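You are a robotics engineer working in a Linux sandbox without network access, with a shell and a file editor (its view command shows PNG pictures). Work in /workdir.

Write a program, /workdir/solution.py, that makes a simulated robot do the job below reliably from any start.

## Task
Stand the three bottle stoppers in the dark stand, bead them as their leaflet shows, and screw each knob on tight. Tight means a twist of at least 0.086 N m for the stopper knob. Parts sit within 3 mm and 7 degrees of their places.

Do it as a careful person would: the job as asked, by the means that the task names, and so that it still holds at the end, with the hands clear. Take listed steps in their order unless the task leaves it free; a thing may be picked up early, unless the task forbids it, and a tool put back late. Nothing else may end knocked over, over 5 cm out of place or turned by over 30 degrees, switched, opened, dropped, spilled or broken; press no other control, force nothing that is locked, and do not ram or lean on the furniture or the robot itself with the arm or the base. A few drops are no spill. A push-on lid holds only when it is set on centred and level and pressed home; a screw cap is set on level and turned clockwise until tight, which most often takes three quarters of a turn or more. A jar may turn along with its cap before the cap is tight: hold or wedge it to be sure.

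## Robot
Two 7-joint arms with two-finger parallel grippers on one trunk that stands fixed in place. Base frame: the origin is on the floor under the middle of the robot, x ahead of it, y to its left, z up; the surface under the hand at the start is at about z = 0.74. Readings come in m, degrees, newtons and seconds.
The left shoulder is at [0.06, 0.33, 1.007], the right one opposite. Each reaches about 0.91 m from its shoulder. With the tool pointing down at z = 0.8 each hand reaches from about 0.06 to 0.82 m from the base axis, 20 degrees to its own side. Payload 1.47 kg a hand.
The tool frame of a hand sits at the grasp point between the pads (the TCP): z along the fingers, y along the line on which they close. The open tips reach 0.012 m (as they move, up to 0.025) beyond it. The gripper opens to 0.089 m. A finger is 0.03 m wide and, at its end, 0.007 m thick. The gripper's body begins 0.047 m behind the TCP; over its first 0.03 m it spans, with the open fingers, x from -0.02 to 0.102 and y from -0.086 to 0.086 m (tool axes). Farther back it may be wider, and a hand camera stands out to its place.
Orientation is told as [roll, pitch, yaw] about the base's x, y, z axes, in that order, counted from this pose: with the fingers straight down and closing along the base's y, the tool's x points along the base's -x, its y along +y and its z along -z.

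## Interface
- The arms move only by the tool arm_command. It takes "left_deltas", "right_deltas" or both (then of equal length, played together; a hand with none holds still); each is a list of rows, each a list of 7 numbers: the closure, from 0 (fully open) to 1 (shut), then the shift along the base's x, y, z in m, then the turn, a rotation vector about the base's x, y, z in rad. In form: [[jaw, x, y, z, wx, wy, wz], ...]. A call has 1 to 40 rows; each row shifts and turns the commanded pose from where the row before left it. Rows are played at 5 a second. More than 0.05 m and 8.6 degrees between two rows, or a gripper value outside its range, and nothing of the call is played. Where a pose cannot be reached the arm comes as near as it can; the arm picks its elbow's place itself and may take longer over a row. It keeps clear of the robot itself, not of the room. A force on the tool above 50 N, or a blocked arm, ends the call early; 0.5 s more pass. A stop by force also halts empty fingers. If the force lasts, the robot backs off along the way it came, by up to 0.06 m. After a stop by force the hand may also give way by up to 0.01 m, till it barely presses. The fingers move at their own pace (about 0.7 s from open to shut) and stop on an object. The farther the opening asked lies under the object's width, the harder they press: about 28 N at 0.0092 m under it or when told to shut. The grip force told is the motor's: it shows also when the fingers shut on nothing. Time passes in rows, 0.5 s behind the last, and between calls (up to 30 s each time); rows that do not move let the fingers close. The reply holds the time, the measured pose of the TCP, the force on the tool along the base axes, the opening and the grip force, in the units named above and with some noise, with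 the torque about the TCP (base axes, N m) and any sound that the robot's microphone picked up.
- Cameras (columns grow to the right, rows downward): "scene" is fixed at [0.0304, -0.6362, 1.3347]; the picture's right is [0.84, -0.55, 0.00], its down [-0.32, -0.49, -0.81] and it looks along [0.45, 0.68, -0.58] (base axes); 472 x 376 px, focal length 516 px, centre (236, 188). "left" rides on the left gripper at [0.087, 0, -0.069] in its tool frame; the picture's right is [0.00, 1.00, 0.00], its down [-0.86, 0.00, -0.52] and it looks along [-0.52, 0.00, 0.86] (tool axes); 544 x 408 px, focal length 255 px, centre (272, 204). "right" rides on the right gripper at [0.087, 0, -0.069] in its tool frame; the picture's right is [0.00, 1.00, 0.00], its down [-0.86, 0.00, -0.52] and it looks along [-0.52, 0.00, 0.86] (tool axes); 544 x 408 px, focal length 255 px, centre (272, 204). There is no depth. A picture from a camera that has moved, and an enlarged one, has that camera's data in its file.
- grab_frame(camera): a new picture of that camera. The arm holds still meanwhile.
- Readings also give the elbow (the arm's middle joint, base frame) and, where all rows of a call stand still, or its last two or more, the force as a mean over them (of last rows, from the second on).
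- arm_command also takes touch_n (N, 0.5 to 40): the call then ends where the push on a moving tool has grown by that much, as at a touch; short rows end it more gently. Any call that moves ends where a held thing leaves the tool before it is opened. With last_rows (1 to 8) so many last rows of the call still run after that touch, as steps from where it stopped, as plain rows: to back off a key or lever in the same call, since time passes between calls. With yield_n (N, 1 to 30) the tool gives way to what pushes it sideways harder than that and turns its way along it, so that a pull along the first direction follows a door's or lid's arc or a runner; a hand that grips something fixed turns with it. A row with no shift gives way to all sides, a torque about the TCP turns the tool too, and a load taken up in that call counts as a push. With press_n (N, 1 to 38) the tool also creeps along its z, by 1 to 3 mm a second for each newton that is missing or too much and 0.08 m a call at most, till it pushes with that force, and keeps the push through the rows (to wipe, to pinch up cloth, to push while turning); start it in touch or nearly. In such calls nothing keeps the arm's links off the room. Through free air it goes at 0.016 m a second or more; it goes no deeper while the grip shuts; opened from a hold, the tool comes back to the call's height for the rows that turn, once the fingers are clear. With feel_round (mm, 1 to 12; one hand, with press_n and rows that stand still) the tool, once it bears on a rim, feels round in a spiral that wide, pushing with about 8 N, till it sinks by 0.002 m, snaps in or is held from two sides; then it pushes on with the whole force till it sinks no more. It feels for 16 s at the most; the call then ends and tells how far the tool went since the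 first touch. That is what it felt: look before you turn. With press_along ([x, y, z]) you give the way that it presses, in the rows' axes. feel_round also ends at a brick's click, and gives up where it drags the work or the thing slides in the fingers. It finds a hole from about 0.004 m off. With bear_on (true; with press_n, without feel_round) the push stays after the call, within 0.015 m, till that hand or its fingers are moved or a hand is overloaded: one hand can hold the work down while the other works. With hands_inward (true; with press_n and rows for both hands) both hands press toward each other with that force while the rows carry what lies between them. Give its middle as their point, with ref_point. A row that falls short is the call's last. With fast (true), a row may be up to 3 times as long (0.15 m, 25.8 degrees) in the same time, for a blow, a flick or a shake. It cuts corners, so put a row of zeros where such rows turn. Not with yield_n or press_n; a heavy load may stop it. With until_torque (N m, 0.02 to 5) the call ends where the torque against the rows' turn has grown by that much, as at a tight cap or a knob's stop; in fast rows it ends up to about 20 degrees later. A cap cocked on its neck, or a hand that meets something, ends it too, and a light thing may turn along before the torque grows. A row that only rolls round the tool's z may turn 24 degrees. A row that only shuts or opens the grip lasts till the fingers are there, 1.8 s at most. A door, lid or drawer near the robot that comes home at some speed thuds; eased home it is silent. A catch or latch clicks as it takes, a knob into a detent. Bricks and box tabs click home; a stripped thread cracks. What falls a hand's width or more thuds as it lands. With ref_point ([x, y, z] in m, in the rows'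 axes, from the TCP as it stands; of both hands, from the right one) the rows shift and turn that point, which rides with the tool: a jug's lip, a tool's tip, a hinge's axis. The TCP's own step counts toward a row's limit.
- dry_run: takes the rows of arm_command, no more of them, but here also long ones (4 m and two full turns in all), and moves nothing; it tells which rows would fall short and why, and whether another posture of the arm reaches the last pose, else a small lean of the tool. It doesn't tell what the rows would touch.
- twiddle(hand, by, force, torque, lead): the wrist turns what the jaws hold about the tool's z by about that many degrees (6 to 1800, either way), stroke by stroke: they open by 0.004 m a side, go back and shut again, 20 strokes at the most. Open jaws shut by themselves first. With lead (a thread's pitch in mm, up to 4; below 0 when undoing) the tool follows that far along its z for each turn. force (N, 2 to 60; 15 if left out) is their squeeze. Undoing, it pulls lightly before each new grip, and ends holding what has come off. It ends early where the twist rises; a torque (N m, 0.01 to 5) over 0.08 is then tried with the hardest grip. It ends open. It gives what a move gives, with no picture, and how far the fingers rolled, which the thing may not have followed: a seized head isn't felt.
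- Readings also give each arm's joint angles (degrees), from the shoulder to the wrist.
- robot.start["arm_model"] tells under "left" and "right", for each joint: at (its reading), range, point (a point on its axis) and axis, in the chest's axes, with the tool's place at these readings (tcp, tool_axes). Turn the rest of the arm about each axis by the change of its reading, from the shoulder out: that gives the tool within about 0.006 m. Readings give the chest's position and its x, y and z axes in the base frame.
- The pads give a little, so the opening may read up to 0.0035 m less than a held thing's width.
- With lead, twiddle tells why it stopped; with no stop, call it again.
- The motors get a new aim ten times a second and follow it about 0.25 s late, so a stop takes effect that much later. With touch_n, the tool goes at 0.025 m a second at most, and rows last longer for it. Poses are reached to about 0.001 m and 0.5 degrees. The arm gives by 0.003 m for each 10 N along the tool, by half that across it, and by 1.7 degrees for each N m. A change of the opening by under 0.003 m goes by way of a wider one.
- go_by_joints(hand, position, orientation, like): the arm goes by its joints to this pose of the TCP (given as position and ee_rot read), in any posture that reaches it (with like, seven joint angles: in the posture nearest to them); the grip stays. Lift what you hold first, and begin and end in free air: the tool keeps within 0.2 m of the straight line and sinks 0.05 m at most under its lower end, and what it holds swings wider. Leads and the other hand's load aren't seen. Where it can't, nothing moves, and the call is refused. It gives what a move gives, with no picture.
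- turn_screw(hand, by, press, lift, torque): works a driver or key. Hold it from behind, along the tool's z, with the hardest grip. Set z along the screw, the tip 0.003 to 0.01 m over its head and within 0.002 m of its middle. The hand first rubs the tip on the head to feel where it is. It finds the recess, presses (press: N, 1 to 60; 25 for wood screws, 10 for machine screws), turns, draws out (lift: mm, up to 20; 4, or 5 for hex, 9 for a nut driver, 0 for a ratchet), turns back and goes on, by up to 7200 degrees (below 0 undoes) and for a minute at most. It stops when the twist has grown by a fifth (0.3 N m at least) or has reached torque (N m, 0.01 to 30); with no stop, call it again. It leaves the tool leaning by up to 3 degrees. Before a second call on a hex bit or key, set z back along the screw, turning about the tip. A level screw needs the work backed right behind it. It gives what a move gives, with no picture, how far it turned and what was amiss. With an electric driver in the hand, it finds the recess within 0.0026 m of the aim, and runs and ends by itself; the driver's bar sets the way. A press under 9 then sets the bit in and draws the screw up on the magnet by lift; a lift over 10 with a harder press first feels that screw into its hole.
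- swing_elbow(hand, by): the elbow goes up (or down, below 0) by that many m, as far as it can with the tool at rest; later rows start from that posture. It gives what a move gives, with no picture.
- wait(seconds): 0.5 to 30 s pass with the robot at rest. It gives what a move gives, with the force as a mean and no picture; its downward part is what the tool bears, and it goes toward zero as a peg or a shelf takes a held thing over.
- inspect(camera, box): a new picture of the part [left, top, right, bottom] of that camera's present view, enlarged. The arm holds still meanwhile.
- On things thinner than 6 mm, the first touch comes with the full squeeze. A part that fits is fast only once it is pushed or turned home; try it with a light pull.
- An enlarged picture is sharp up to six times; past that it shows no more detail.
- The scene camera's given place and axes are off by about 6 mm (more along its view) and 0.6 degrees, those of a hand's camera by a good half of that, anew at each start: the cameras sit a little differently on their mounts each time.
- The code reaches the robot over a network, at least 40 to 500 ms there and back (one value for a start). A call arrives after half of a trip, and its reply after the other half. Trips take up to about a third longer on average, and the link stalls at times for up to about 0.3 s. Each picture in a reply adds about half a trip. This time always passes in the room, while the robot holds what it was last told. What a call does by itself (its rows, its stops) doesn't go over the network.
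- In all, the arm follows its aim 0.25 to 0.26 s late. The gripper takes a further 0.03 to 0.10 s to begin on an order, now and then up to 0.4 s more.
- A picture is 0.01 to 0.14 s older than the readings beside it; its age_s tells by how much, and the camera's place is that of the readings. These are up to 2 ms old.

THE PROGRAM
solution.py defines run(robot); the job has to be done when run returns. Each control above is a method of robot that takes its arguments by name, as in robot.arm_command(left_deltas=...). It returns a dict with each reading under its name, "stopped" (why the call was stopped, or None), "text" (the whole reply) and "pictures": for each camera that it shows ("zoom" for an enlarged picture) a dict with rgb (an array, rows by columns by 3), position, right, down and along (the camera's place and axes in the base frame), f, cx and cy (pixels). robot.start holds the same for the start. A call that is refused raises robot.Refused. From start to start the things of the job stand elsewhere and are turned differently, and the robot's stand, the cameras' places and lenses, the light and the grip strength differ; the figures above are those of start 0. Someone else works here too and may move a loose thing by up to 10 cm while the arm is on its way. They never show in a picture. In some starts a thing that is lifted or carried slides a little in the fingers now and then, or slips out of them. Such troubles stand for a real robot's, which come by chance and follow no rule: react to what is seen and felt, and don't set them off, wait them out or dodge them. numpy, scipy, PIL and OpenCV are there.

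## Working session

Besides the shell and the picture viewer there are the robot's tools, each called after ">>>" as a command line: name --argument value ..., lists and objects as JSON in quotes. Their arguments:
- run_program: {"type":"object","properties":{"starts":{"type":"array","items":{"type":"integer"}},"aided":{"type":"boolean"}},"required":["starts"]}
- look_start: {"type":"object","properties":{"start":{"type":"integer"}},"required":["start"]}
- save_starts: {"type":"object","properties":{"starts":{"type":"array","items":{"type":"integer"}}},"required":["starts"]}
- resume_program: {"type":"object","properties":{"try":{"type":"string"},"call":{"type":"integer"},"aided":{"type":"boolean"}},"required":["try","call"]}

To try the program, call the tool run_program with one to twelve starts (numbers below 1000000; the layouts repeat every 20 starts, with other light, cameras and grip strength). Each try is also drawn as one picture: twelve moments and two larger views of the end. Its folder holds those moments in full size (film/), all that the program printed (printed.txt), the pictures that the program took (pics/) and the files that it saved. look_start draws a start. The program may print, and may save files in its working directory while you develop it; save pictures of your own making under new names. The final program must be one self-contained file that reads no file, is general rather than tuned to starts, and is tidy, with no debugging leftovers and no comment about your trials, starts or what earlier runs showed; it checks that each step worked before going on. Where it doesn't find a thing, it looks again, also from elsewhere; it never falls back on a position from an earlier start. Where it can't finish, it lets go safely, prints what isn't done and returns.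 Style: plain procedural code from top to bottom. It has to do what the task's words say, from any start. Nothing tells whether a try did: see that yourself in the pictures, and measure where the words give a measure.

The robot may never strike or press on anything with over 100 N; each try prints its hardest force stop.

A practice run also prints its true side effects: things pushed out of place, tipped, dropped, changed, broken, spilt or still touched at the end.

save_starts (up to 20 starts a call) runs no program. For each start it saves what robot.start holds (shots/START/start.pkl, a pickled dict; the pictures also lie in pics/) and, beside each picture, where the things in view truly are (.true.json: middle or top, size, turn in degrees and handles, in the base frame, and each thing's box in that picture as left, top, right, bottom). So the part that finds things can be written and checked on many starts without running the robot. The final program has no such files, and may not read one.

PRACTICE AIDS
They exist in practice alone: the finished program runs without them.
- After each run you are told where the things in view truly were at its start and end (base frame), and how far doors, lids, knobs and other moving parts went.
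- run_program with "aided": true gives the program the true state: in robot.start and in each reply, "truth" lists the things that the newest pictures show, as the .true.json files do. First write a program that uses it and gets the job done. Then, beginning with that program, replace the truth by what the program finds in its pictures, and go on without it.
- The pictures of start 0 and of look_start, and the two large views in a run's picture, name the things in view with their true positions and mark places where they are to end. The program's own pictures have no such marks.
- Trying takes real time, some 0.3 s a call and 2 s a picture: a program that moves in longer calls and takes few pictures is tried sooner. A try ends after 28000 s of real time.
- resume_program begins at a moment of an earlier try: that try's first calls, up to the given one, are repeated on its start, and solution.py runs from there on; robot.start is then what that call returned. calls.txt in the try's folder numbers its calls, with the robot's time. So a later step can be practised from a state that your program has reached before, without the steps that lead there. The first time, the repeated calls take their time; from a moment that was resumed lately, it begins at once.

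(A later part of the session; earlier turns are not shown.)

>>> run_program --starts '[22,20]'

```text
start 22: the program ran to its end; ended at 94 s after 99 calls; force stops 0; side effects: none; picture: runs/016_start22/film.png
truly, at the start (base frame, m): dark stopper stand middle [0.5, 0.049, 0.766], turned -92.0 degrees; bottle stopper middle [0.652, 0.122, 0.807], turned -88.0 degrees; gold disc bead middle [0.581, 0.33, 0.745], turned -61.0 degrees; blue ball bead middle [0.393, -0.169, 0.759], turned 152.0 degrees; gold disc bead middle [0.427, 0.01, 0.745], turned 37.0 degrees; white ball bead middle [0.326, 0.03, 0.747], turned 65.0 degrees; bottle stopper middle [0.654, 0.07, 0.807], turned -88.0 degrees; white ball bead middle [0.286, 0.027, 0.747], turned 148.0 degrees; orange ball bead middle [0.653, -0.067, 0.753], turned -97.0 degrees; white ball bead middle [0.45, 0.339, 0.747], turned -123.0 degrees; bottle stopper middle [0.656, 0.018, 0.807], turned -88.0 degrees; green ring bead middle [0.463, -0.185, 0.755], turned -21.0 degrees; gold disc bead middle [0.431, 0.21, 0.754], turned -101.0 degrees; red barrel bead middle [0.424, 0.134, 0.751], turned 166.0 degrees; gold disc bead middle [0.359, 0.081, 0.745], turned 84.0 degrees; stopper knob middle [0.401, 0.074, 0.748], turned -142.0 degrees
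truly, at the end (base frame, m): dark stopper stand middle [0.5, 0.049, 0.766], turned -92.0 degrees; bottle stopper middle [0.652, 0.122, 0.807], turned -88.0 degrees; gold disc bead middle [0.581, 0.33, 0.745], turned -61.0 degrees; blue ball bead middle [0.393, -0.169, 0.759], turned 152.0 degrees; gold disc bead middle [0.427, 0.01, 0.745], turned 37.0 degrees; white ball bead middle [0.326, 0.03, 0.747], turned 65.0 degrees; bottle stopper middle [0.654, 0.07, 0.807], turned -88.0 degrees; white ball bead middle [0.286, 0.027, 0.747], turned 148.0 degrees; orange ball bead middle [0.653, -0.067, 0.753], turned -97.0 degrees; white ball bead middle [0.45, 0.339, 0.747], turned -123.0 degrees; bottle stopper middle [0.656, 0.018, 0.807], turned -88.0 degrees; green ring bead middle [0.463, -0.185, 0.755], turned -21.0 degrees; gold disc bead middle [0.431, 0.21, 0.754], turned -101.0 degrees; red barrel bead middle [0.424, 0.134, 0.751], turned 166.0 degrees; gold disc bead middle [0.359, 0.081, 0.745], turned 84.0 degrees; stopper knob middle [0.401, 0.074, 0.748], turned -142.0 degrees
arrive [ 0.1  0.  -0.4] [-0.9 -0.3 -0.4]
 corr [0.  0.  0.5] [0.  0.  0.5] [0.  0.  0.5] [0.  0.  0.5] [ 1.1  0.3 -0.8] cmd [ 0.6  0.2 -1.1]
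 down [ 0.3 -1.2 -1. ] [ 1.4  0.4 -1.4] [ 2.3 -0.2 -1.3] [ 0.1  0.  -2.2] [ 0.2  0.2 -2.7] [ 0.4 -0.8 -0.9]
 x [ 1.3  1.1  2.4  2.3  3.3  3.2  3.2  4.4  5.2  5.2  5.2  4.1  4.1  4.1  3.1  2.   1.   0.9  0.9 -0.2]
arrive [-1.1 -1.7 -1.2] [-1.4 -2.  -1.3]
 corr [ 0.5 -0.3  0.1] [ 0.1  0.7 -0.1] [ 0.1  0.6 -0.1] [0.3 0.8 1.2] [ 0.4 -0.4  0. ] cmd [0.3 0.1 0.1]
 down [ 0.2  0.8 -0.5] [ 0.5  0.8 -0.4] [ 0.4 -0.3 -0.3] [-0.1  1.  -0.2] [ 0.2 -0.2 -0.7] [ 0.5 -0.1  0.1]
 x [0.5 0.5 1.3 1.6 2.7 3.4 3.6 3.6 3.6 3.6 3.9 3.3 2.5 2.1 2.  1.3 1.3 0.2 0.2 0.2]
arrive [-0.6  1.3  0.2] [-0.9  0.8 -0.2]
 corr [-0.6 -0.3 -0.2] [ 0.4 -0.1  0.9] [ 0.2  0.1 -0.2] [0.2 0.1 0. ] [ 0.2  0.1 -0.1] cmd [ 0.5 -0.4 -0.2]
 down [ 0.7 -1.   0.2] [ 0.5 -1.   0.7] [1.1 0.6 0.7] [ 0.6 -1.1  1.5] [ 1.6 -0.7 -0.4] [ 1.5 -0.3  0.3]
 x [1.5 0.4 0.5 2.5 2.4 3.5 3.4 4.2 5.2 5.2 5.2 4.3 4.3 3.4 2.4 2.5 2.5 1.3 0.1 0.3]

start 20: the program ran to its end; ended at 100 s after 99 calls; force stops 0; side effects: none; picture: runs/016_start20/film.png
truly, at the start (base frame, m): dark stopper stand middle [0.391, -0.024, 0.766], turned -98.0 degrees; bottle stopper middle [0.486, 0.039, 0.807], turned -94.0 degrees; gold disc bead middle [0.302, 0.132, 0.745], turned -10.0 degrees; blue ball bead middle [0.333, -0.27, 0.75], turned 160.0 degrees; gold disc bead middle [0.427, 0.276, 0.754], turned 28.0 degrees; white ball bead middle [0.442, -0.264, 0.747], turned -90.0 degrees; bottle stopper middle [0.482, -0.013, 0.807], turned -94.0 degrees; white ball bead middle [0.312, -0.085, 0.747], turned 117.0 degrees; orange ball bead middle [0.552, -0.178, 0.753], turned 108.0 degrees; white ball bead middle [0.26, 0.085, 0.747], turned 79.0 degrees; bottle stopper middle [0.479, -0.065, 0.807], turned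 -94.0 degrees; green ring bead middle [0.297, -0.006, 0.746], turned -90.0 degrees; gold disc bead middle [0.3, 0.2, 0.745], turned -123.0 degrees; red barrel bead middle [0.422, -0.192, 0.76], turned 138.0 degrees; gold disc bead middle [0.24, 0.04, 0.745], turned 37.0 degrees; stopper knob middle [0.573, -0.064, 0.748], turned 4.0 degrees
truly, at the end (base frame, m): dark stopper stand middle [0.391, -0.024, 0.766], turned -98.0 degrees; bottle stopper middle [0.486, 0.039, 0.807], turned -94.0 degrees; gold disc bead middle [0.302, 0.132, 0.745], turned -10.0 degrees; blue ball bead middle [0.333, -0.27, 0.75], turned 160.0 degrees; gold disc bead middle [0.427, 0.276, 0.754], turned 28.0 degrees; white ball bead middle [0.442, -0.264, 0.747], turned -90.0 degrees; bottle stopper middle [0.482, -0.013, 0.807], turned -94.0 degrees; white ball bead middle [0.312, -0.085, 0.747], turned 117.0 degrees; orange ball bead middle [0.552, -0.178, 0.753], turned 108.0 degrees; white ball bead middle [0.26, 0.085, 0.747], turned 79.0 degrees; bottle stopper middle [0.479, -0.065, 0.807], turned -94.0 degrees; green ring bead middle [0.297, -0.006, 0.746], turned -90.0 degrees; gold disc bead middle [0.3, 0.2, 0.745], turned -123.0 degrees; red barrel bead middle [0.422, -0.192, 0.76], turned 138.0 degrees; gold disc bead middle [0.24, 0.04, 0.745], turned 37.0 degrees; stopper knob middle [0.573, -0.064, 0.748], turned 4.0 degrees
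arrive [-0.7  1.1  0.3] [-0.9  0.9  0.1]
 corr [ 0.3 -0.5 -0.2] [ 0.2 -0.4 -0.3] [0.3 1.  1.1] [ 1.  -0.5 -0.4] [ 0.  -0.4 -0.4] cmd [-0.6 -0.3 -0.2]
 down [-0.5 -0.4 -0.1] [-1.2  0.3 -0.3] [-0.7  0.1  0.6] [-0.9  0.  -0.2] [-0.8  0.2 -0.4] [-0.3  0.4  0.2]
 x [-0.4 -0.6  0.6  0.5  1.4  1.5  2.6  2.5  3.9  3.8  3.8  2.6  2.7  2.6  1.4  1.5  1.6  0.3  0.4  0.6]
arrive [-0.6  0.1 -0.3] [-0.8  0.2 -0.5]
 corr [ 0.2  0.3 -0.5] [0.4 0.1 0.8] [0.4 0.1 0.7] [ 0.2  0.1 -0.4] [0.4 0.1 0.5] cmd [-0.3 -0.6 -0.1]
 down [ 0.1 -0.8 -0.3] [-0.8  0.6 -0.6] [-0.3  0.7 -0.2] [-0.7 -0.6 -0.2] [-0.4 -0.3 -0.4] [-0.4 -0.5 -0.3]
 x [ 0.6  0.5  1.5  1.5  1.5  1.5  1.5  1.5  2.6  2.5  2.5  2.6  2.6  2.   2.2  1.   1.   0.   0.  -1. ]
arrive [-0.1  0.9  1.1] [-0.3  0.9  1.4]
 corr [-0.2  0.2 -1. ] [-0.2  0.2 -0.8] [-0.2  0.2 -0.8] [-0.3 -0.   0.3] [-0.3 -0.   0.2] cmd [ 0.8 -1.1  0.6]
 down [ 1.  -0.   0.4] [ 0.8 -0.1  0.5] [ 0.6 -0.3  0.8] [-0.2 -0.   0.4] [ 0.  -0.   0.8] [ 1.1 -0.2  1. ]
 x [1.1 2.  1.9 3.2 3.2 3.2 3.2 3.9 3.9 5.1 3.9 4.  2.8 2.9 2.9 2.9 1.8 0.9 1.1 1. ]
```

```bash
cd /workdir && ls && ls src my runs && cat src/00_head.py && cat src/10_motion.py
```

```text
my
pics
runs
shots
solution.py
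src
start0
my:
a.png
b.png
e.py
h.py
k2.py
kin.py
lib0.py
m_left_0.png
m_left_1.png
m_left_2.png
m_right_0.png
m_right_1.png
m_right_2.png
m_scene_0.png
m_scene_1.png
m_scene_2.png
mont.py
sheet.py
stack.py
tr.py

runs:
002_start1
003_start0
004_start0
005_start0
006_start0
007_start0
008_start0
009_start0
010_start10
011_start0
012_start0
013_start0
014_start0
015_start20
015_start21
015_start22
015_start23
016_start20
016_start22

src:
00_head.py
10_motion.py
"""Stand three bottle stoppers in the dark stand, bead them and screw their knobs tight.

Lengths are in metres and angles in degrees, in the robot's base frame unless told otherwise.
"""
import itertools
from types import SimpleNamespace as Record

import cv2
import numpy as np
from scipy import ndimage
from scipy.optimize import least_squares
from scipy.spatial.transform import Rotation

HANDS = ("right", "left")
SIDE = {"left": 1, "right": -1}
OTHER = {"left": "right", "right": "left"}
UP = np.array([0.0, 0.0, 1.0])
FINGERS_DOWN = np.diag([-1.0, 1.0, -1.0])
FULL_OPENING = 0.089
TIP_REACH = 0.0253          # the finger ends beyond the TCP when they hold a small thing
CAMERA_AT = np.array([0.087, 0.0, -0.069])
CAMERA_AXES = np.array([[0.0, 1.0, 0.0], [-0.856, 0.0, -0.517], [-0.517, 0.0, 0.856]]).T

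# All that is known while the job runs; run() fills it.
W = Record()


class Trouble(Exception):
    """A step cannot be done."""


# ---------------------------------------------------------------- moving the arms

def unit(v):
    return v / max(np.linalg.norm(v), 1e-12)


def heading(angle):
    """The level unit vector at this angle from the base's x."""
    return np.array([np.cos(np.radians(angle)), np.sin(np.radians(angle)), 0.0])


def bearing(v):
    return np.degrees(np.arctan2(v[1], v[0]))


def wrap(angle):
    return (angle + 180) % 360 - 180


def axes(yaw, pitch=0.0):
    """Tool axes. The camera lies opposite heading(yaw); a pitch below 0 points the fingers along it."""
    return Rotation.from_euler("yz", [pitch, yaw], degrees=True).as_matrix() @ FINGERS_DOWN


def note(reply):
    W.now.update(reply)
    return reply


def tool(hand):
    """The measured place and axes of a hand."""
    turn = Rotation.from_euler("xyz", W.now[hand + "_ee_rot"], degrees=True).as_matrix()
    return np.array(W.now[hand + "_position"]), turn @ FINGERS_DOWN


def opening(hand):
    return W.now[hand + "_gripper_width"]


def azimuth(hand, place):
    """The direction in which a place lies from the hand's shoulder."""
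    return bearing(np.asarray(place) - W.shoulder[hand])


def wrist_yaw(hand, place, yaw):
    """The same yaw, counted within the one turn that the wrist has at this place."""
    middle = azimuth(hand, place) + SIDE[hand] * 180
    return middle + wrap(yaw - middle)


def resync(hand):
    """Take the measured pose as the commanded one."""
    arm = W.arm[hand]
    arm.place, arm.axes = tool(hand)
    arm.yaw += wrap(bearing(arm.axes[:, 1]) - 90 - arm.yaw)
    arm.pitch = -np.degrees(np.arctan2(arm.axes[:, 2] @ heading(arm.yaw), -arm.axes[2, 2]))


def rows_to(hand, poses, step=0.04, turn=8.0):
    """Rows that lead the hand through poses, each given as (place, yaw, pitch)."""
    arm = W.arm[hand]
    place, frame, yaw, pitch = arm.place, arm.axes, arm.yaw, arm.pitch
    rows = []
    for to_place, to_yaw, to_pitch in poses:
        shift = np.asarray(to_place) - place
        swing = np.hypot(to_yaw - yaw, to_pitch - pitch)
        count = max(1, int(np.ceil(max(np.linalg.norm(shift) / step, swing / turn))))
        for part in np.arange(1, count + 1) / count:
            after = axes(yaw + part * (to_yaw - yaw), pitch + part * (to_pitch - pitch))
            rows.append([arm.jaw, *(shift / count), *Rotation.from_matrix(after @ frame.T).as_rotvec()])
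            frame = after
        place, yaw, pitch = place + shift, to_yaw, to_pitch
    return rows


def play(hand, rows, **options):
    """Play rows on one hand and keep its commanded pose. Returns why they were stopped, or None."""
    arm = W.arm[hand]
    for first in range(0, len(rows), 40):
        batch = [[float(value) for value in row] for row in rows[first:first + 40]]
        reply = note(W.robot.arm_command(**{hand + "_deltas": batch}, **options))
        for row in batch:
            arm.place = arm.place + row[1:4]
            arm.axes = Rotation.from_rotvec(row[4:]).as_matrix() @ arm.axes
            arm.yaw += wrap(bearing(arm.axes[:, 1]) - 90 - arm.yaw)
            arm.pitch = -np.degrees(np.arctan2(arm.axes[:, 2] @ heading(arm.yaw), -arm.axes[2, 2]))
        if reply["stopped"]:
            resync(hand)
            return reply["stopped"]
    return None


def go(hand, *poses, step=0.04, turn=8.0, **options):
    return play(hand, rows_to(hand, poses, step, turn), **options)
```

```bash
cd /workdir && cat my/lib0.py | head -150; cat my/kin.py; cat my/sheet.py; cat my/tr.py; cat my/e.py
```

```text
import numpy as np, pickle
from scipy.spatial.transform import Rotation as Rot
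R0=np.diag([-1.,1,-1])
S={}
def upd(r):
    for k,v in r.items():
        if k!='pictures': S[k]=v
    return r
def pose(h):
    return np.array(S[h+'_position']), Rot.from_euler('xyz',S[h+'_ee_rot'],degrees=True).as_matrix()@R0
def ori(yaw=0,pitch=0,roll=0):
    return Rot.from_euler('z',yaw,degrees=True).as_matrix()@Rot.from_euler('xy',[roll,pitch],degrees=True).as_matrix()@R0
J={'left':0,'right':0}
def move(robot,h,p,R=None,jaw=None,step=0.04,**kw):
    p0,Ra=pose(h)
    if jaw is not None: J[h]=jaw
    w=np.zeros(3) if R is None else Rot.from_matrix(R@Ra.T).as_rotvec()
    d=np.array(p)-p0
    n=int(max(1,np.ceil(np.linalg.norm(d)/step),np.ceil(np.degrees(np.linalg.norm(w))/8)))
    rows=[[J[h],*(d/n),*(w/n)]]*n
    for i in range(0,n,40):
        r=upd(robot.arm_command(**{h+'_deltas':rows[i:i+40]},**kw))
    if r['stopped']: print('STOP',r['stopped'][:70])
    return r
def rel(robot,h,d,w=(0,0,0),n=1,jaw=None,**kw):
    if jaw is not None: J[h]=jaw
    r=upd(robot.arm_command(**{h+'_deltas':[[J[h],*(np.array(d)/n),*(np.radians(w)/n)]]*n},**kw))
    if r['stopped']: print('STOP',r['stopped'][:70])
    return r
def proj(c,P):
    d=np.array(P)-c['position']; z=d@c['along']
    return np.stack([c['cx']+c['f']*(d@c['right'])/z,c['cy']+c['f']*(d@c['down'])/z],-1)
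def cam(h):
    p,R=pose(h)
    return dict(position=p+R@[0.087,0,-0.069],right=R@[0,1,0],down=R@[-0.856,0,-0.517],along=R@[-0.517,0,0.856],f=254.9,cx=272,cy=204)
def zoom(robot,h,P,k=6):
    u,v=proj(cam(h),P); a,b=272/k,204/k
    u=np.clip(u,a,544-a); v=np.clip(v,b,408-b)
    return robot.inspect(camera=h,box=[int(u-a),int(v-b),int(u+a),int(v+b)])['pictures']['zoom']
def show(h):
    print(S['time'],h,S[h+'_position'],S[h+'_ee_rot'],'F',S[h+'_force'],'T',S[h+'_wrist_torque'],'w',S[h+'_gripper_width'],S[h+'_gripper_force'])
def fine(robot,h,p,R,jaw=None,n=2):
    r=move(robot,h,p,R,jaw)
    for i in range(n):
        p0,Ra=pose(h)
        if np.linalg.norm(p0-p)<0.0006 and Rot.from_matrix(R@Ra.T).magnitude()<0.008: break
        r=move(robot,h,p,R)
    return r
def truth(r,name):
    return [(t['centre'],t['yaw'],t['tilt'],t['foot_top_z']) for t in r.get('truth',[]) if name in t['name']]
import numpy as np, pickle
from scipy.spatial.transform import Rotation as Rot
from scipy.optimize import least_squares
M=pickle.load(open('/workdir/shots/0/start.pkl','rb'))['arm_model']
R0=np.diag([-1.,1,-1])
def ori(yaw=0,pitch=0,roll=0):
    return Rot.from_euler('z',yaw,degrees=True).as_matrix()@Rot.from_euler('xy',[roll,pitch],degrees=True).as_matrix()@R0
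def fk(h,q):
    m=M[h]; R=np.eye(3); t=np.array([0,0,1.007]); pts=[]
    for i in range(7):
        p=np.array(m['point'][i]); pts.append(R@p+t)
        Ri=Rot.from_rotvec(np.array(m['axis'][i])*np.radians(q[i]-m['at'][i])).as_matrix()
        t=t+R@(p-Ri@p); R=R@Ri
    return R@m['tcp']+t, R@np.array(m['tool_axes']).T, np.array(pts)
def ik(h,p,R,q0,w=1e-4):
    rg=np.array(M[h]['range'])
    def f(q):
        a,B,_=fk(h,q); return np.r_[a-p,0.3*Rot.from_matrix(B@R.T).as_rotvec(),w*np.radians(q-q0)*10]
    s=least_squares(f,np.clip(q0,rg[:,0]+6,rg[:,1]-6),bounds=(rg[:,0]+5,rg[:,1]-5))
    return s.x,np.linalg.norm(s.fun[:6])
if __name__=='__main__':
    np.set_printoptions(precision=3,suppress=True,linewidth=200)
    for h,sg in (('left',1),('right',-1)):
      for P in ([0.38,-0.08],[0.38,0.1],[0.5,-0.08],[0.5,0.14],[0.27,0]):
        for phi in (0,-30,-90):
            if h=='right' and phi!=-30: continue
            best=[]
            for q0 in ([100,-10,0,60,90,70,-60],[100,-10,0,60,-90,70,60],[100,0,0,60,0,-30,0]):
                q0=np.array(q0,float)
                if h=='right': pass
                q,e=ik(h,np.array([*P,0.81]),ori(sg*phi+180,90),q0)
                best.append((round(e,3),q.round(0),fk(h,q)[2][[3,4]].round(2).tolist()))
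            print(h,P,phi*sg); [print('    ',*b) for b in best if b[0]<0.002]
import cv2,numpy as np,glob,sys,os
# sheet.py out cols scale rot files...
out,cols,sc,rot=sys.argv[1],int(sys.argv[2]),float(sys.argv[3]),int(sys.argv[4])
ims=[]
for f in sys.argv[5:]:
    im=cv2.imread(f)
    if rot: im=cv2.rotate(im,cv2.ROTATE_180)
    k=sc*min(544/im.shape[1],408/im.shape[0])
    im=cv2.resize(im,None,fx=k,fy=k,interpolation=cv2.INTER_AREA)
    c=np.zeros((int(408*sc)+1,int(544*sc)+1,3),np.uint8); c[:im.shape[0],:im.shape[1]]=im
    cv2.putText(c,os.path.basename(f)[:-4],(3,14),0,0.5,(0,255,255),1); ims.append(c)
while len(ims)%cols: ims.append(ims[0]*0)
cv2.imwrite(out,np.vstack([np.hstack(ims[i:i+cols]) for i in range(0,len(ims),cols)]))
import json,pickle,collections
for s in range(20):
    th={}
    for c in ['scene','right','left']:
        for t in json.load(open(f'shots/{s}/pics/000_{c}.true.json'))['things']:
            th[(t['name'],tuple(t['centre']))]=t
    st=pickle.load(open(f'shots/{s}/start.pkl','rb'))
    print('start',s,st['left_position'],st['right_position'],st['chest position'],st['pictures']['scene']['position'], st['pictures']['left']['f'], st['pictures']['right']['f'])
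    d=collections.defaultdict(list)
    for (n,c),t in sorted(th.items()): d[n].append((c,t['yaw'] if 'sto' in n else '',t['tilt'] or ''))
    for n in d: print('   ',n,len(d[n]),' '.join(f"{c[0]:.3f},{c[1]:.3f},{c[2]:.3f}{'/'+str(y) if y!='' else ''}{' TILT'+str(t) if t else ''};" for c,y,t in d[n]))
np.set_printoptions(precision=1,suppress=True,linewidth=200)
def run(robot):
    W.robot=robot; W.now={}; note(robot.start)
    W.shoulder={h:np.array(robot.start['arm_model'][h]['point'][0])+robot.start['chest position'] for h in HANDS}
    W.arm={h:Record(jaw=0,yaw=0) for h in HANDS}
    for h in HANDS: resync(h)
    h='right'
    def err(P): return (tool(h)[0]-P)*1000
    for P,yaw in (([0.45,-0.05,0.95],-30),([0.33,-0.12,0.95],-100),([0.5,0.0,0.95],-180)):
        P=np.array(P); go(h,(P+[0,0,0.03],yaw,0),(P,yaw,0)); out=[err(P)]
        note(robot.wait(seconds=1)); out.append(err(P)); print('arrive',*out); out=[]
        for i in range(5):
            e=P-tool(h)[0]; play(h,[[0,*(0.7*e),0,0,0]]); out.append(err(P))
        print(' corr',*out, 'cmd',(W.arm[h].place-P)*1000); out=[]
        for i in range(6):
            play(h,[[0,0,0,-0.002,0,0,0]]*2); P=P-[0,0,0.004]; out.append(err(P))
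        print(' down',*out); out=[]
        for i in range(10):
            play(h,[[0,0.0004,0,0,0,0,0]]); out.append(err(P)[0])
        for i in range(10):
            play(h,[[0,-0.0004,0,0,0,0,0]]); out.append(err(P)[0])
        print(' x',np.array(out))
```

```bash
cd /workdir && python my/tr.py 2>&1 | cut -c1-260 | head -60; ls runs/015_start20 runs/015_start20/pics | head -50; cat shots/0/pics/000_right.true.json | head -c 1500
```

```text
start 0 [0.4103, 0.2143, 1.0548] [0.4533, -0.0939, 1.0497] [-0.0002, -0.0, 1.007] [ 0.0304 -0.6362  1.3347] 254.9 254.9
    blue ball bead 1 0.333,-0.270,0.750;
    bottle stopper 3 0.479,-0.065,0.807/-94.0; 0.482,-0.013,0.807/-94.0; 0.486,0.039,0.807/-94.0;
    dark stopper stand 1 0.391,-0.024,0.766/-98.0;
    gold disc bead 4 0.240,0.040,0.745; 0.300,0.200,0.745; 0.302,0.132,0.745; 0.427,0.276,0.754;
    green ring bead 1 0.297,-0.006,0.746;
    orange ball bead 1 0.552,-0.178,0.753;
    red barrel bead 1 0.422,-0.192,0.760;
    stopper knob 1 0.573,-0.064,0.748/5.0;
    white ball bead 3 0.260,0.085,0.747; 0.312,-0.085,0.747; 0.442,-0.264,0.747;
start 1 [0.4198, 0.195, 1.0692] [0.4103, -0.2145, 1.0468] [0.0001, -0.0, 1.0072] [ 0.1174 -0.0259  1.7742] 254.9 254.9
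    blue ball bead 1 0.316,-0.138,0.750;
    bottle stopper 3 0.495,-0.003,0.807/-76.0; 0.507,-0.053,0.807/-76.0; 0.520,-0.103,0.807/-76.0;
    dark stopper stand 1 0.405,-0.043,0.766/-91.0;
    gold disc bead 4 0.271,0.002,0.745; 0.314,-0.033,0.745; 0.521,-0.230,0.745; 0.631,0.187,0.745;
    green ring bead 1 0.429,-0.331,0.746;
    orange ball bead 1 0.533,-0.180,0.753;
    red barrel bead 1 0.401,-0.144,0.751 TILT180;
    stopper knob 1 0.334,-0.321,0.748/37.0;
    white ball bead 3 0.227,0.062,0.747; 0.293,-0.321,0.747; 0.502,0.223,0.747;
start 2 [0.349, 0.1777, 1.0994] [0.379, -0.0981, 1.1044] [0.0, -0.0001, 1.0069] [ 0.3102 -0.078   1.7099] 254.9 254.9
    blue ball bead 1 0.393,-0.169,0.759;
    bottle stopper 3 0.652,0.122,0.807/-88.0; 0.654,0.070,0.807/-88.0; 0.656,0.018,0.807/-88.0;
    dark stopper stand 1 0.500,0.049,0.766/-92.0;
    gold disc bead 4 0.359,0.081,0.745; 0.427,0.010,0.745; 0.431,0.209,0.754; 0.581,0.330,0.745;
    green ring bead 1 0.463,-0.185,0.755;
    orange ball bead 1 0.653,-0.067,0.753;
    red barrel bead 1 0.424,0.134,0.751;
    stopper knob 1 0.401,0.073,0.748/-142.0;
    white ball bead 3 0.286,0.027,0.747; 0.326,0.029,0.747; 0.450,0.339,0.747;
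start 3 [0.4129, 0.2086, 1.0766] [0.3539, -0.168, 1.1025] [-0.0001, 0.0, 1.007] [0.1892 0.065  1.7593] 254.9 254.9
    blue ball bead 1 0.612,0.134,0.750;
    bottle stopper 3 0.605,0.023,0.807/-80.0; 0.614,-0.028,0.807/-80.0; 0.623,-0.080,0.807/-80.0;
    dark stopper stand 1 0.414,0.000,0.766/-35.0;
    gold disc bead 4 0.398,0.111,0.745; 0.415,-0.274,0.745; 0.507,0.184,0.754; 0.543,0.080,0.745;
    green ring bead 1 0.339,-0.116,0.751 TILT42;
    orange ball bead 1 0.340,-0.226,0.762;
    red barrel bead 1 0.394,-0.058,0.750 TILT94;
    stopper knob 1 0.655,-0.168,0.748/64.0;
    white ball bead 3 0.548,0.018,0.747; 0.555,-0.182,0.747; 0.654,0.268,0.747;
start 4 [0.4193, 0.267, 1.0683] [0.4449, -0.1276, 1.0028] [0.0001, -0.0001, 1.007] [0.1637 0.7221 1.3604] 254.9 254.9
    blue ball bead 1 0.525,-0.094,0.750;
    bottle stopper 3 0.495,0.115,0.807/-87.0; 0.497,0.063,0.807/-87.0; 0.500,0.011,0.807/-87.0;
    dark stopper stand 1 0.380,0.034,0.766/91.0;
    gold disc bead 4 0.256,0.246,0.745; 0.257,0.032,0.745; 0.413,-0.103,0.754; 0.416,0.218,0.754;
    green ring bead 1 0.308,0.027,0.746;
    orange ball bead 1 0.568,-0.211,0.753;
    red barrel bead 1 0.235,-0.064,0.751;
    stopper knob 1 0.293,-0.022,0.748/153.0;
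    white ball bead 3 0.221,-0.105,0.747; 0.436,0.182,0.756; 0.467,-0.123,0.756;
start 5 [0.4062, 0.2219, 1.0886] [0.4415, -0.1386, 1.0102] [-0.0002, -0.0001, 1.0069] [ 0.2081 -0.5995  1.5057] 254.9 254.9
    blue ball bead 1 0.577,-0.215,0.750;
    bottle stopper 3 0.553,-0.018,0.807/-69.0; 0.572,-0.066,0.807/-69.0; 0.591,-0.115,0.807/-69.0;
    dark stopper stand 1 0.459,-0.057,0.766/-93.0;
    gold disc bead 4 0.260,-0.147,0.745; 0.315,0.024,0.745; 0.350,0.163,0.754; 0.358,-0.116,0.745;
    green ring bead 1 0.431,-0.267,0.755;
    orange ball bead 1 0.362,-0.016,0.753;
    red barrel bead 1 0.277,-0.214,0.751;
    stopper knob 1 0.332,-0.304,0.748/52.0;
    white ball bead 3 0.277,-0.332,0.747; 0.500,0.231,0.747; 0.635,0.055,0.747;
runs/015_start20:
calls.txt
data.pkl
film
film.png
pics
printed.txt
solution.py

runs/015_start20/pics:
000_left.json
000_left.png
000_right.json
000_right.png
000_scene.json
000_scene.png
003_zoom.json
003_zoom.png
006_zoom.json
006_zoom.png
008_zoom.json
008_zoom.png
010_zoom.json
010_zoom.png
013_zoom.json
013_zoom.png
015_zoom.json
015_zoom.png
017_zoom.json
017_zoom.png
020_zoom.json
020_zoom.png
022_zoom.json
022_zoom.png
025_zoom.json
025_zoom.png
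027_zoom.json
027_zoom.png
030_zoom.json
030_zoom.png
034_zoom.json
034_zoom.png
036_zoom.json
036_zoom.png
039_zoom.json
039_zoom.png
041_zoom.json
041_zoom.png
044_zoom.json
044_zoom.png
{"time_s": 0.0, "things": [{"name": "dark stopper stand", "centre": [0.391, -0.024, 0.766], "size": [0.176, 0.064, 0.052], "yaw": -98.0, "tilt": 0, "foot_top_z": [0.74, 0.792], "box": [255, 28, 419, 113]}, {"name": "bottle stopper", "centre": [0.486, 0.039, 0.807], "size": [0.025, 0.025, 0.12], "yaw": -94.0, "tilt": 0, "foot_top_z": [0.747, 0.867], "box": [363, 145, 398, 179]}, {"name": "gold disc bead", "centre": [0.302, 0.132, 0.745], "size": [0.018, 0.018, 0.01], "yaw": -10.0, "tilt": 0, "foot_top_z": [0.74, 0.75]}, {"name": "blue ball bead", "centre": [0.333, -0.27, 0.75], "size": [0.022, 0.022, 0.02], "yaw": 160.0, "tilt": 0, "foot_top_z": [0.74, 0.76], "box": [111, 4, 134, 28]}, {"name": "gold disc bead", "centre": [0.427, 0.276, 0.754], "size": [0.018, 0.018, 0.01], "yaw": 28.0, "tilt": 0, "foot_top_z": [0.749, 0.759], "box": [540, 97, 544, 107]}, {"name": "white ball bead", "centre": [0.442, -0.264, 0.747], "size": [0.016, 0.016, 0.014], "yaw": -90.0, "tilt": 0, "foot_top_z": [0.74, 0.754], "box": [145, 107, 158, 119]}, {"name": "bottle stopper", "centre": [0.482, -0.013, 0.807], "size": [0.025, 0.025, 0.12], "yaw": -94.0, "tilt": 0, "foot_top_z": [0.747, 0.867], "box": [325, 142, 350, 176]}, {"name": "white ball bead", "centre": [0.312, -0.085, 0.747], "size": [0.016, 0.016, 0.014], "yaw": 117.0, "tilt": 0, "foot_top_z": [0.74, 0.754]}, {"name": "orange ball bead", "centre": [0.552, -0.178, 0.753], "size": [0.028, 0.028, 0.026], "yaw": 108.0, "tilt": 0, "foot_top_z":
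```

View /workdir/start0/pics/000_right.png

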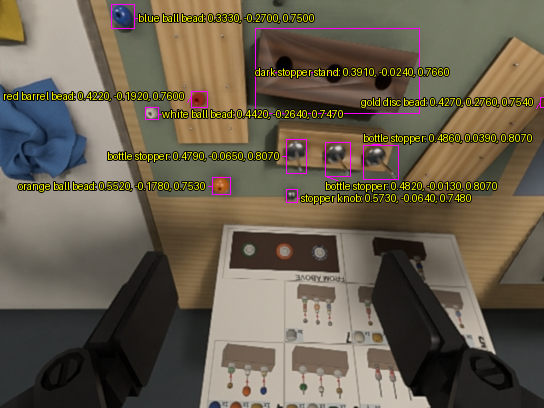

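```bash
cd /workdir && cat runs/015_start20/solution.py | tail -60; python my/sheet.py my/a.png 3 0.9 1 $(ls runs/015_start23/pics/*_zoom.png | head -12)
```

```text
            rows.append([arm.jaw, *(shift / count), *Rotation.from_matrix(after @ frame.T).as_rotvec()])
            frame = after
        place, yaw, pitch = place + shift, to_yaw, to_pitch
    return rows


def play(hand, rows, **options):
    """Play rows on one hand and keep its commanded pose. Returns why they were stopped, or None."""
    arm = W.arm[hand]
    for first in range(0, len(rows), 40):
        batch = [[float(value) for value in row] for row in rows[first:first + 40]]
        reply = note(W.robot.arm_command(**{hand + "_deltas": batch}, **options))
        for row in batch:
            arm.place = arm.place + row[1:4]
            arm.axes = Rotation.from_rotvec(row[4:]).as_matrix() @ arm.axes
            arm.yaw += wrap(bearing(arm.axes[:, 1]) - 90 - arm.yaw)
            arm.pitch = -np.degrees(np.arctan2(arm.axes[:, 2] @ heading(arm.yaw), -arm.axes[2, 2]))
        if reply["stopped"]:
            resync(hand)
            return reply["stopped"]
    return None


def go(hand, *poses, step=0.04, turn=8.0, **options):
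    return play(hand, rows_to(hand, poses, step, turn), **options)
import pickle
def snap(hand,box):
    r=W.robot.inspect(camera=hand,box=box); p=dict(r['pictures']['zoom']); p['hand']=hand; p['tool']=tool(hand); p['truth']=r.get('truth'); return p
def run(robot):
    W.robot=robot; W.now={}; note(robot.start)
    W.shoulder={h:np.array(robot.start['arm_model'][h]['point'][0])+robot.start['chest position'] for h in HANDS}
    W.arm={h:Record(jaw=0,yaw=0) for h in HANDS}
    for h in HANDS: resync(h)
    st=[t for t in robot.start['truth'] if 'stand' in t['name']][0]
    D=dict(survey=[],calib=[],truth=robot.start['truth'],err=[])
    def chk(h):
        p,R=tool(h); D['err'].append((h,W.arm[h].place.copy(),W.arm[h].yaw,W.arm[h].pitch,p-W.arm[h].place,Rotation.from_matrix(R@W.arm[h].axes.T).as_rotvec(),W.now[h+'_joint angles']))
    def park(h):
        P=[0.3,SIDE[h]*0.5,1.05]; go(h,(P,wrist_yaw(h,P,SIDE[h]*70),0)); chk(h)
    park('left')
    for h in HANDS:
        ys=(-0.27,-0.09) if h=='right' else (0.31,0.11)
        for x,y in ((0.24,ys[0]),(0.39,ys[0]),(0.52,ys[0]),(0.52,ys[1]),(0.39,ys[1]),(0.24,ys[1])):
            yaw=SIDE[h]*(20 if abs(y)>0.2 else 0); pitch=12
            P=np.array([x,y,1.05])-axes(yaw,pitch)@CAMERA_AT
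            go(h,(P,yaw,pitch)); chk(h)
            D['survey'].append(snap(h,[72,0,472,300]))
        c=np.array([*st['centre'][:2],0.792])
        az=azimuth(h,c)
        for rel_yaw,pitch,dist,ang in ((40,-20,0.24,0),(40,0,0.19,-12),(130,0,0.24,10),(130,20,0.2,0),(220,0,0.2,0),(310,0,0.24,10))[::1]:
            yaw=az+SIDE[h]*rel_yaw; R=axes(yaw,pitch)
            look=R@CAMERA_AXES@np.array([0,np.sin(np.radians(ang)),np.cos(np.radians(ang))])
            P=c-dist*look-R@CAMERA_AT
            while P[2]<0.915: dist+=0.005; P=c-dist*look-R@CAMERA_AT
            go(h,(P,yaw,pitch)); chk(h)
            v=int(204+255*np.tan(np.radians(ang)))
            D['calib'].append(snap(h,[272-136,v-102,272+136,v+102]))
        park(h)
    pickle.dump(D,open('data.pkl','wb'))
    e=np.array([x[4] for x in D['err']]); print(np.abs(e).max(0).round(4),e.std(0).round(4))
```

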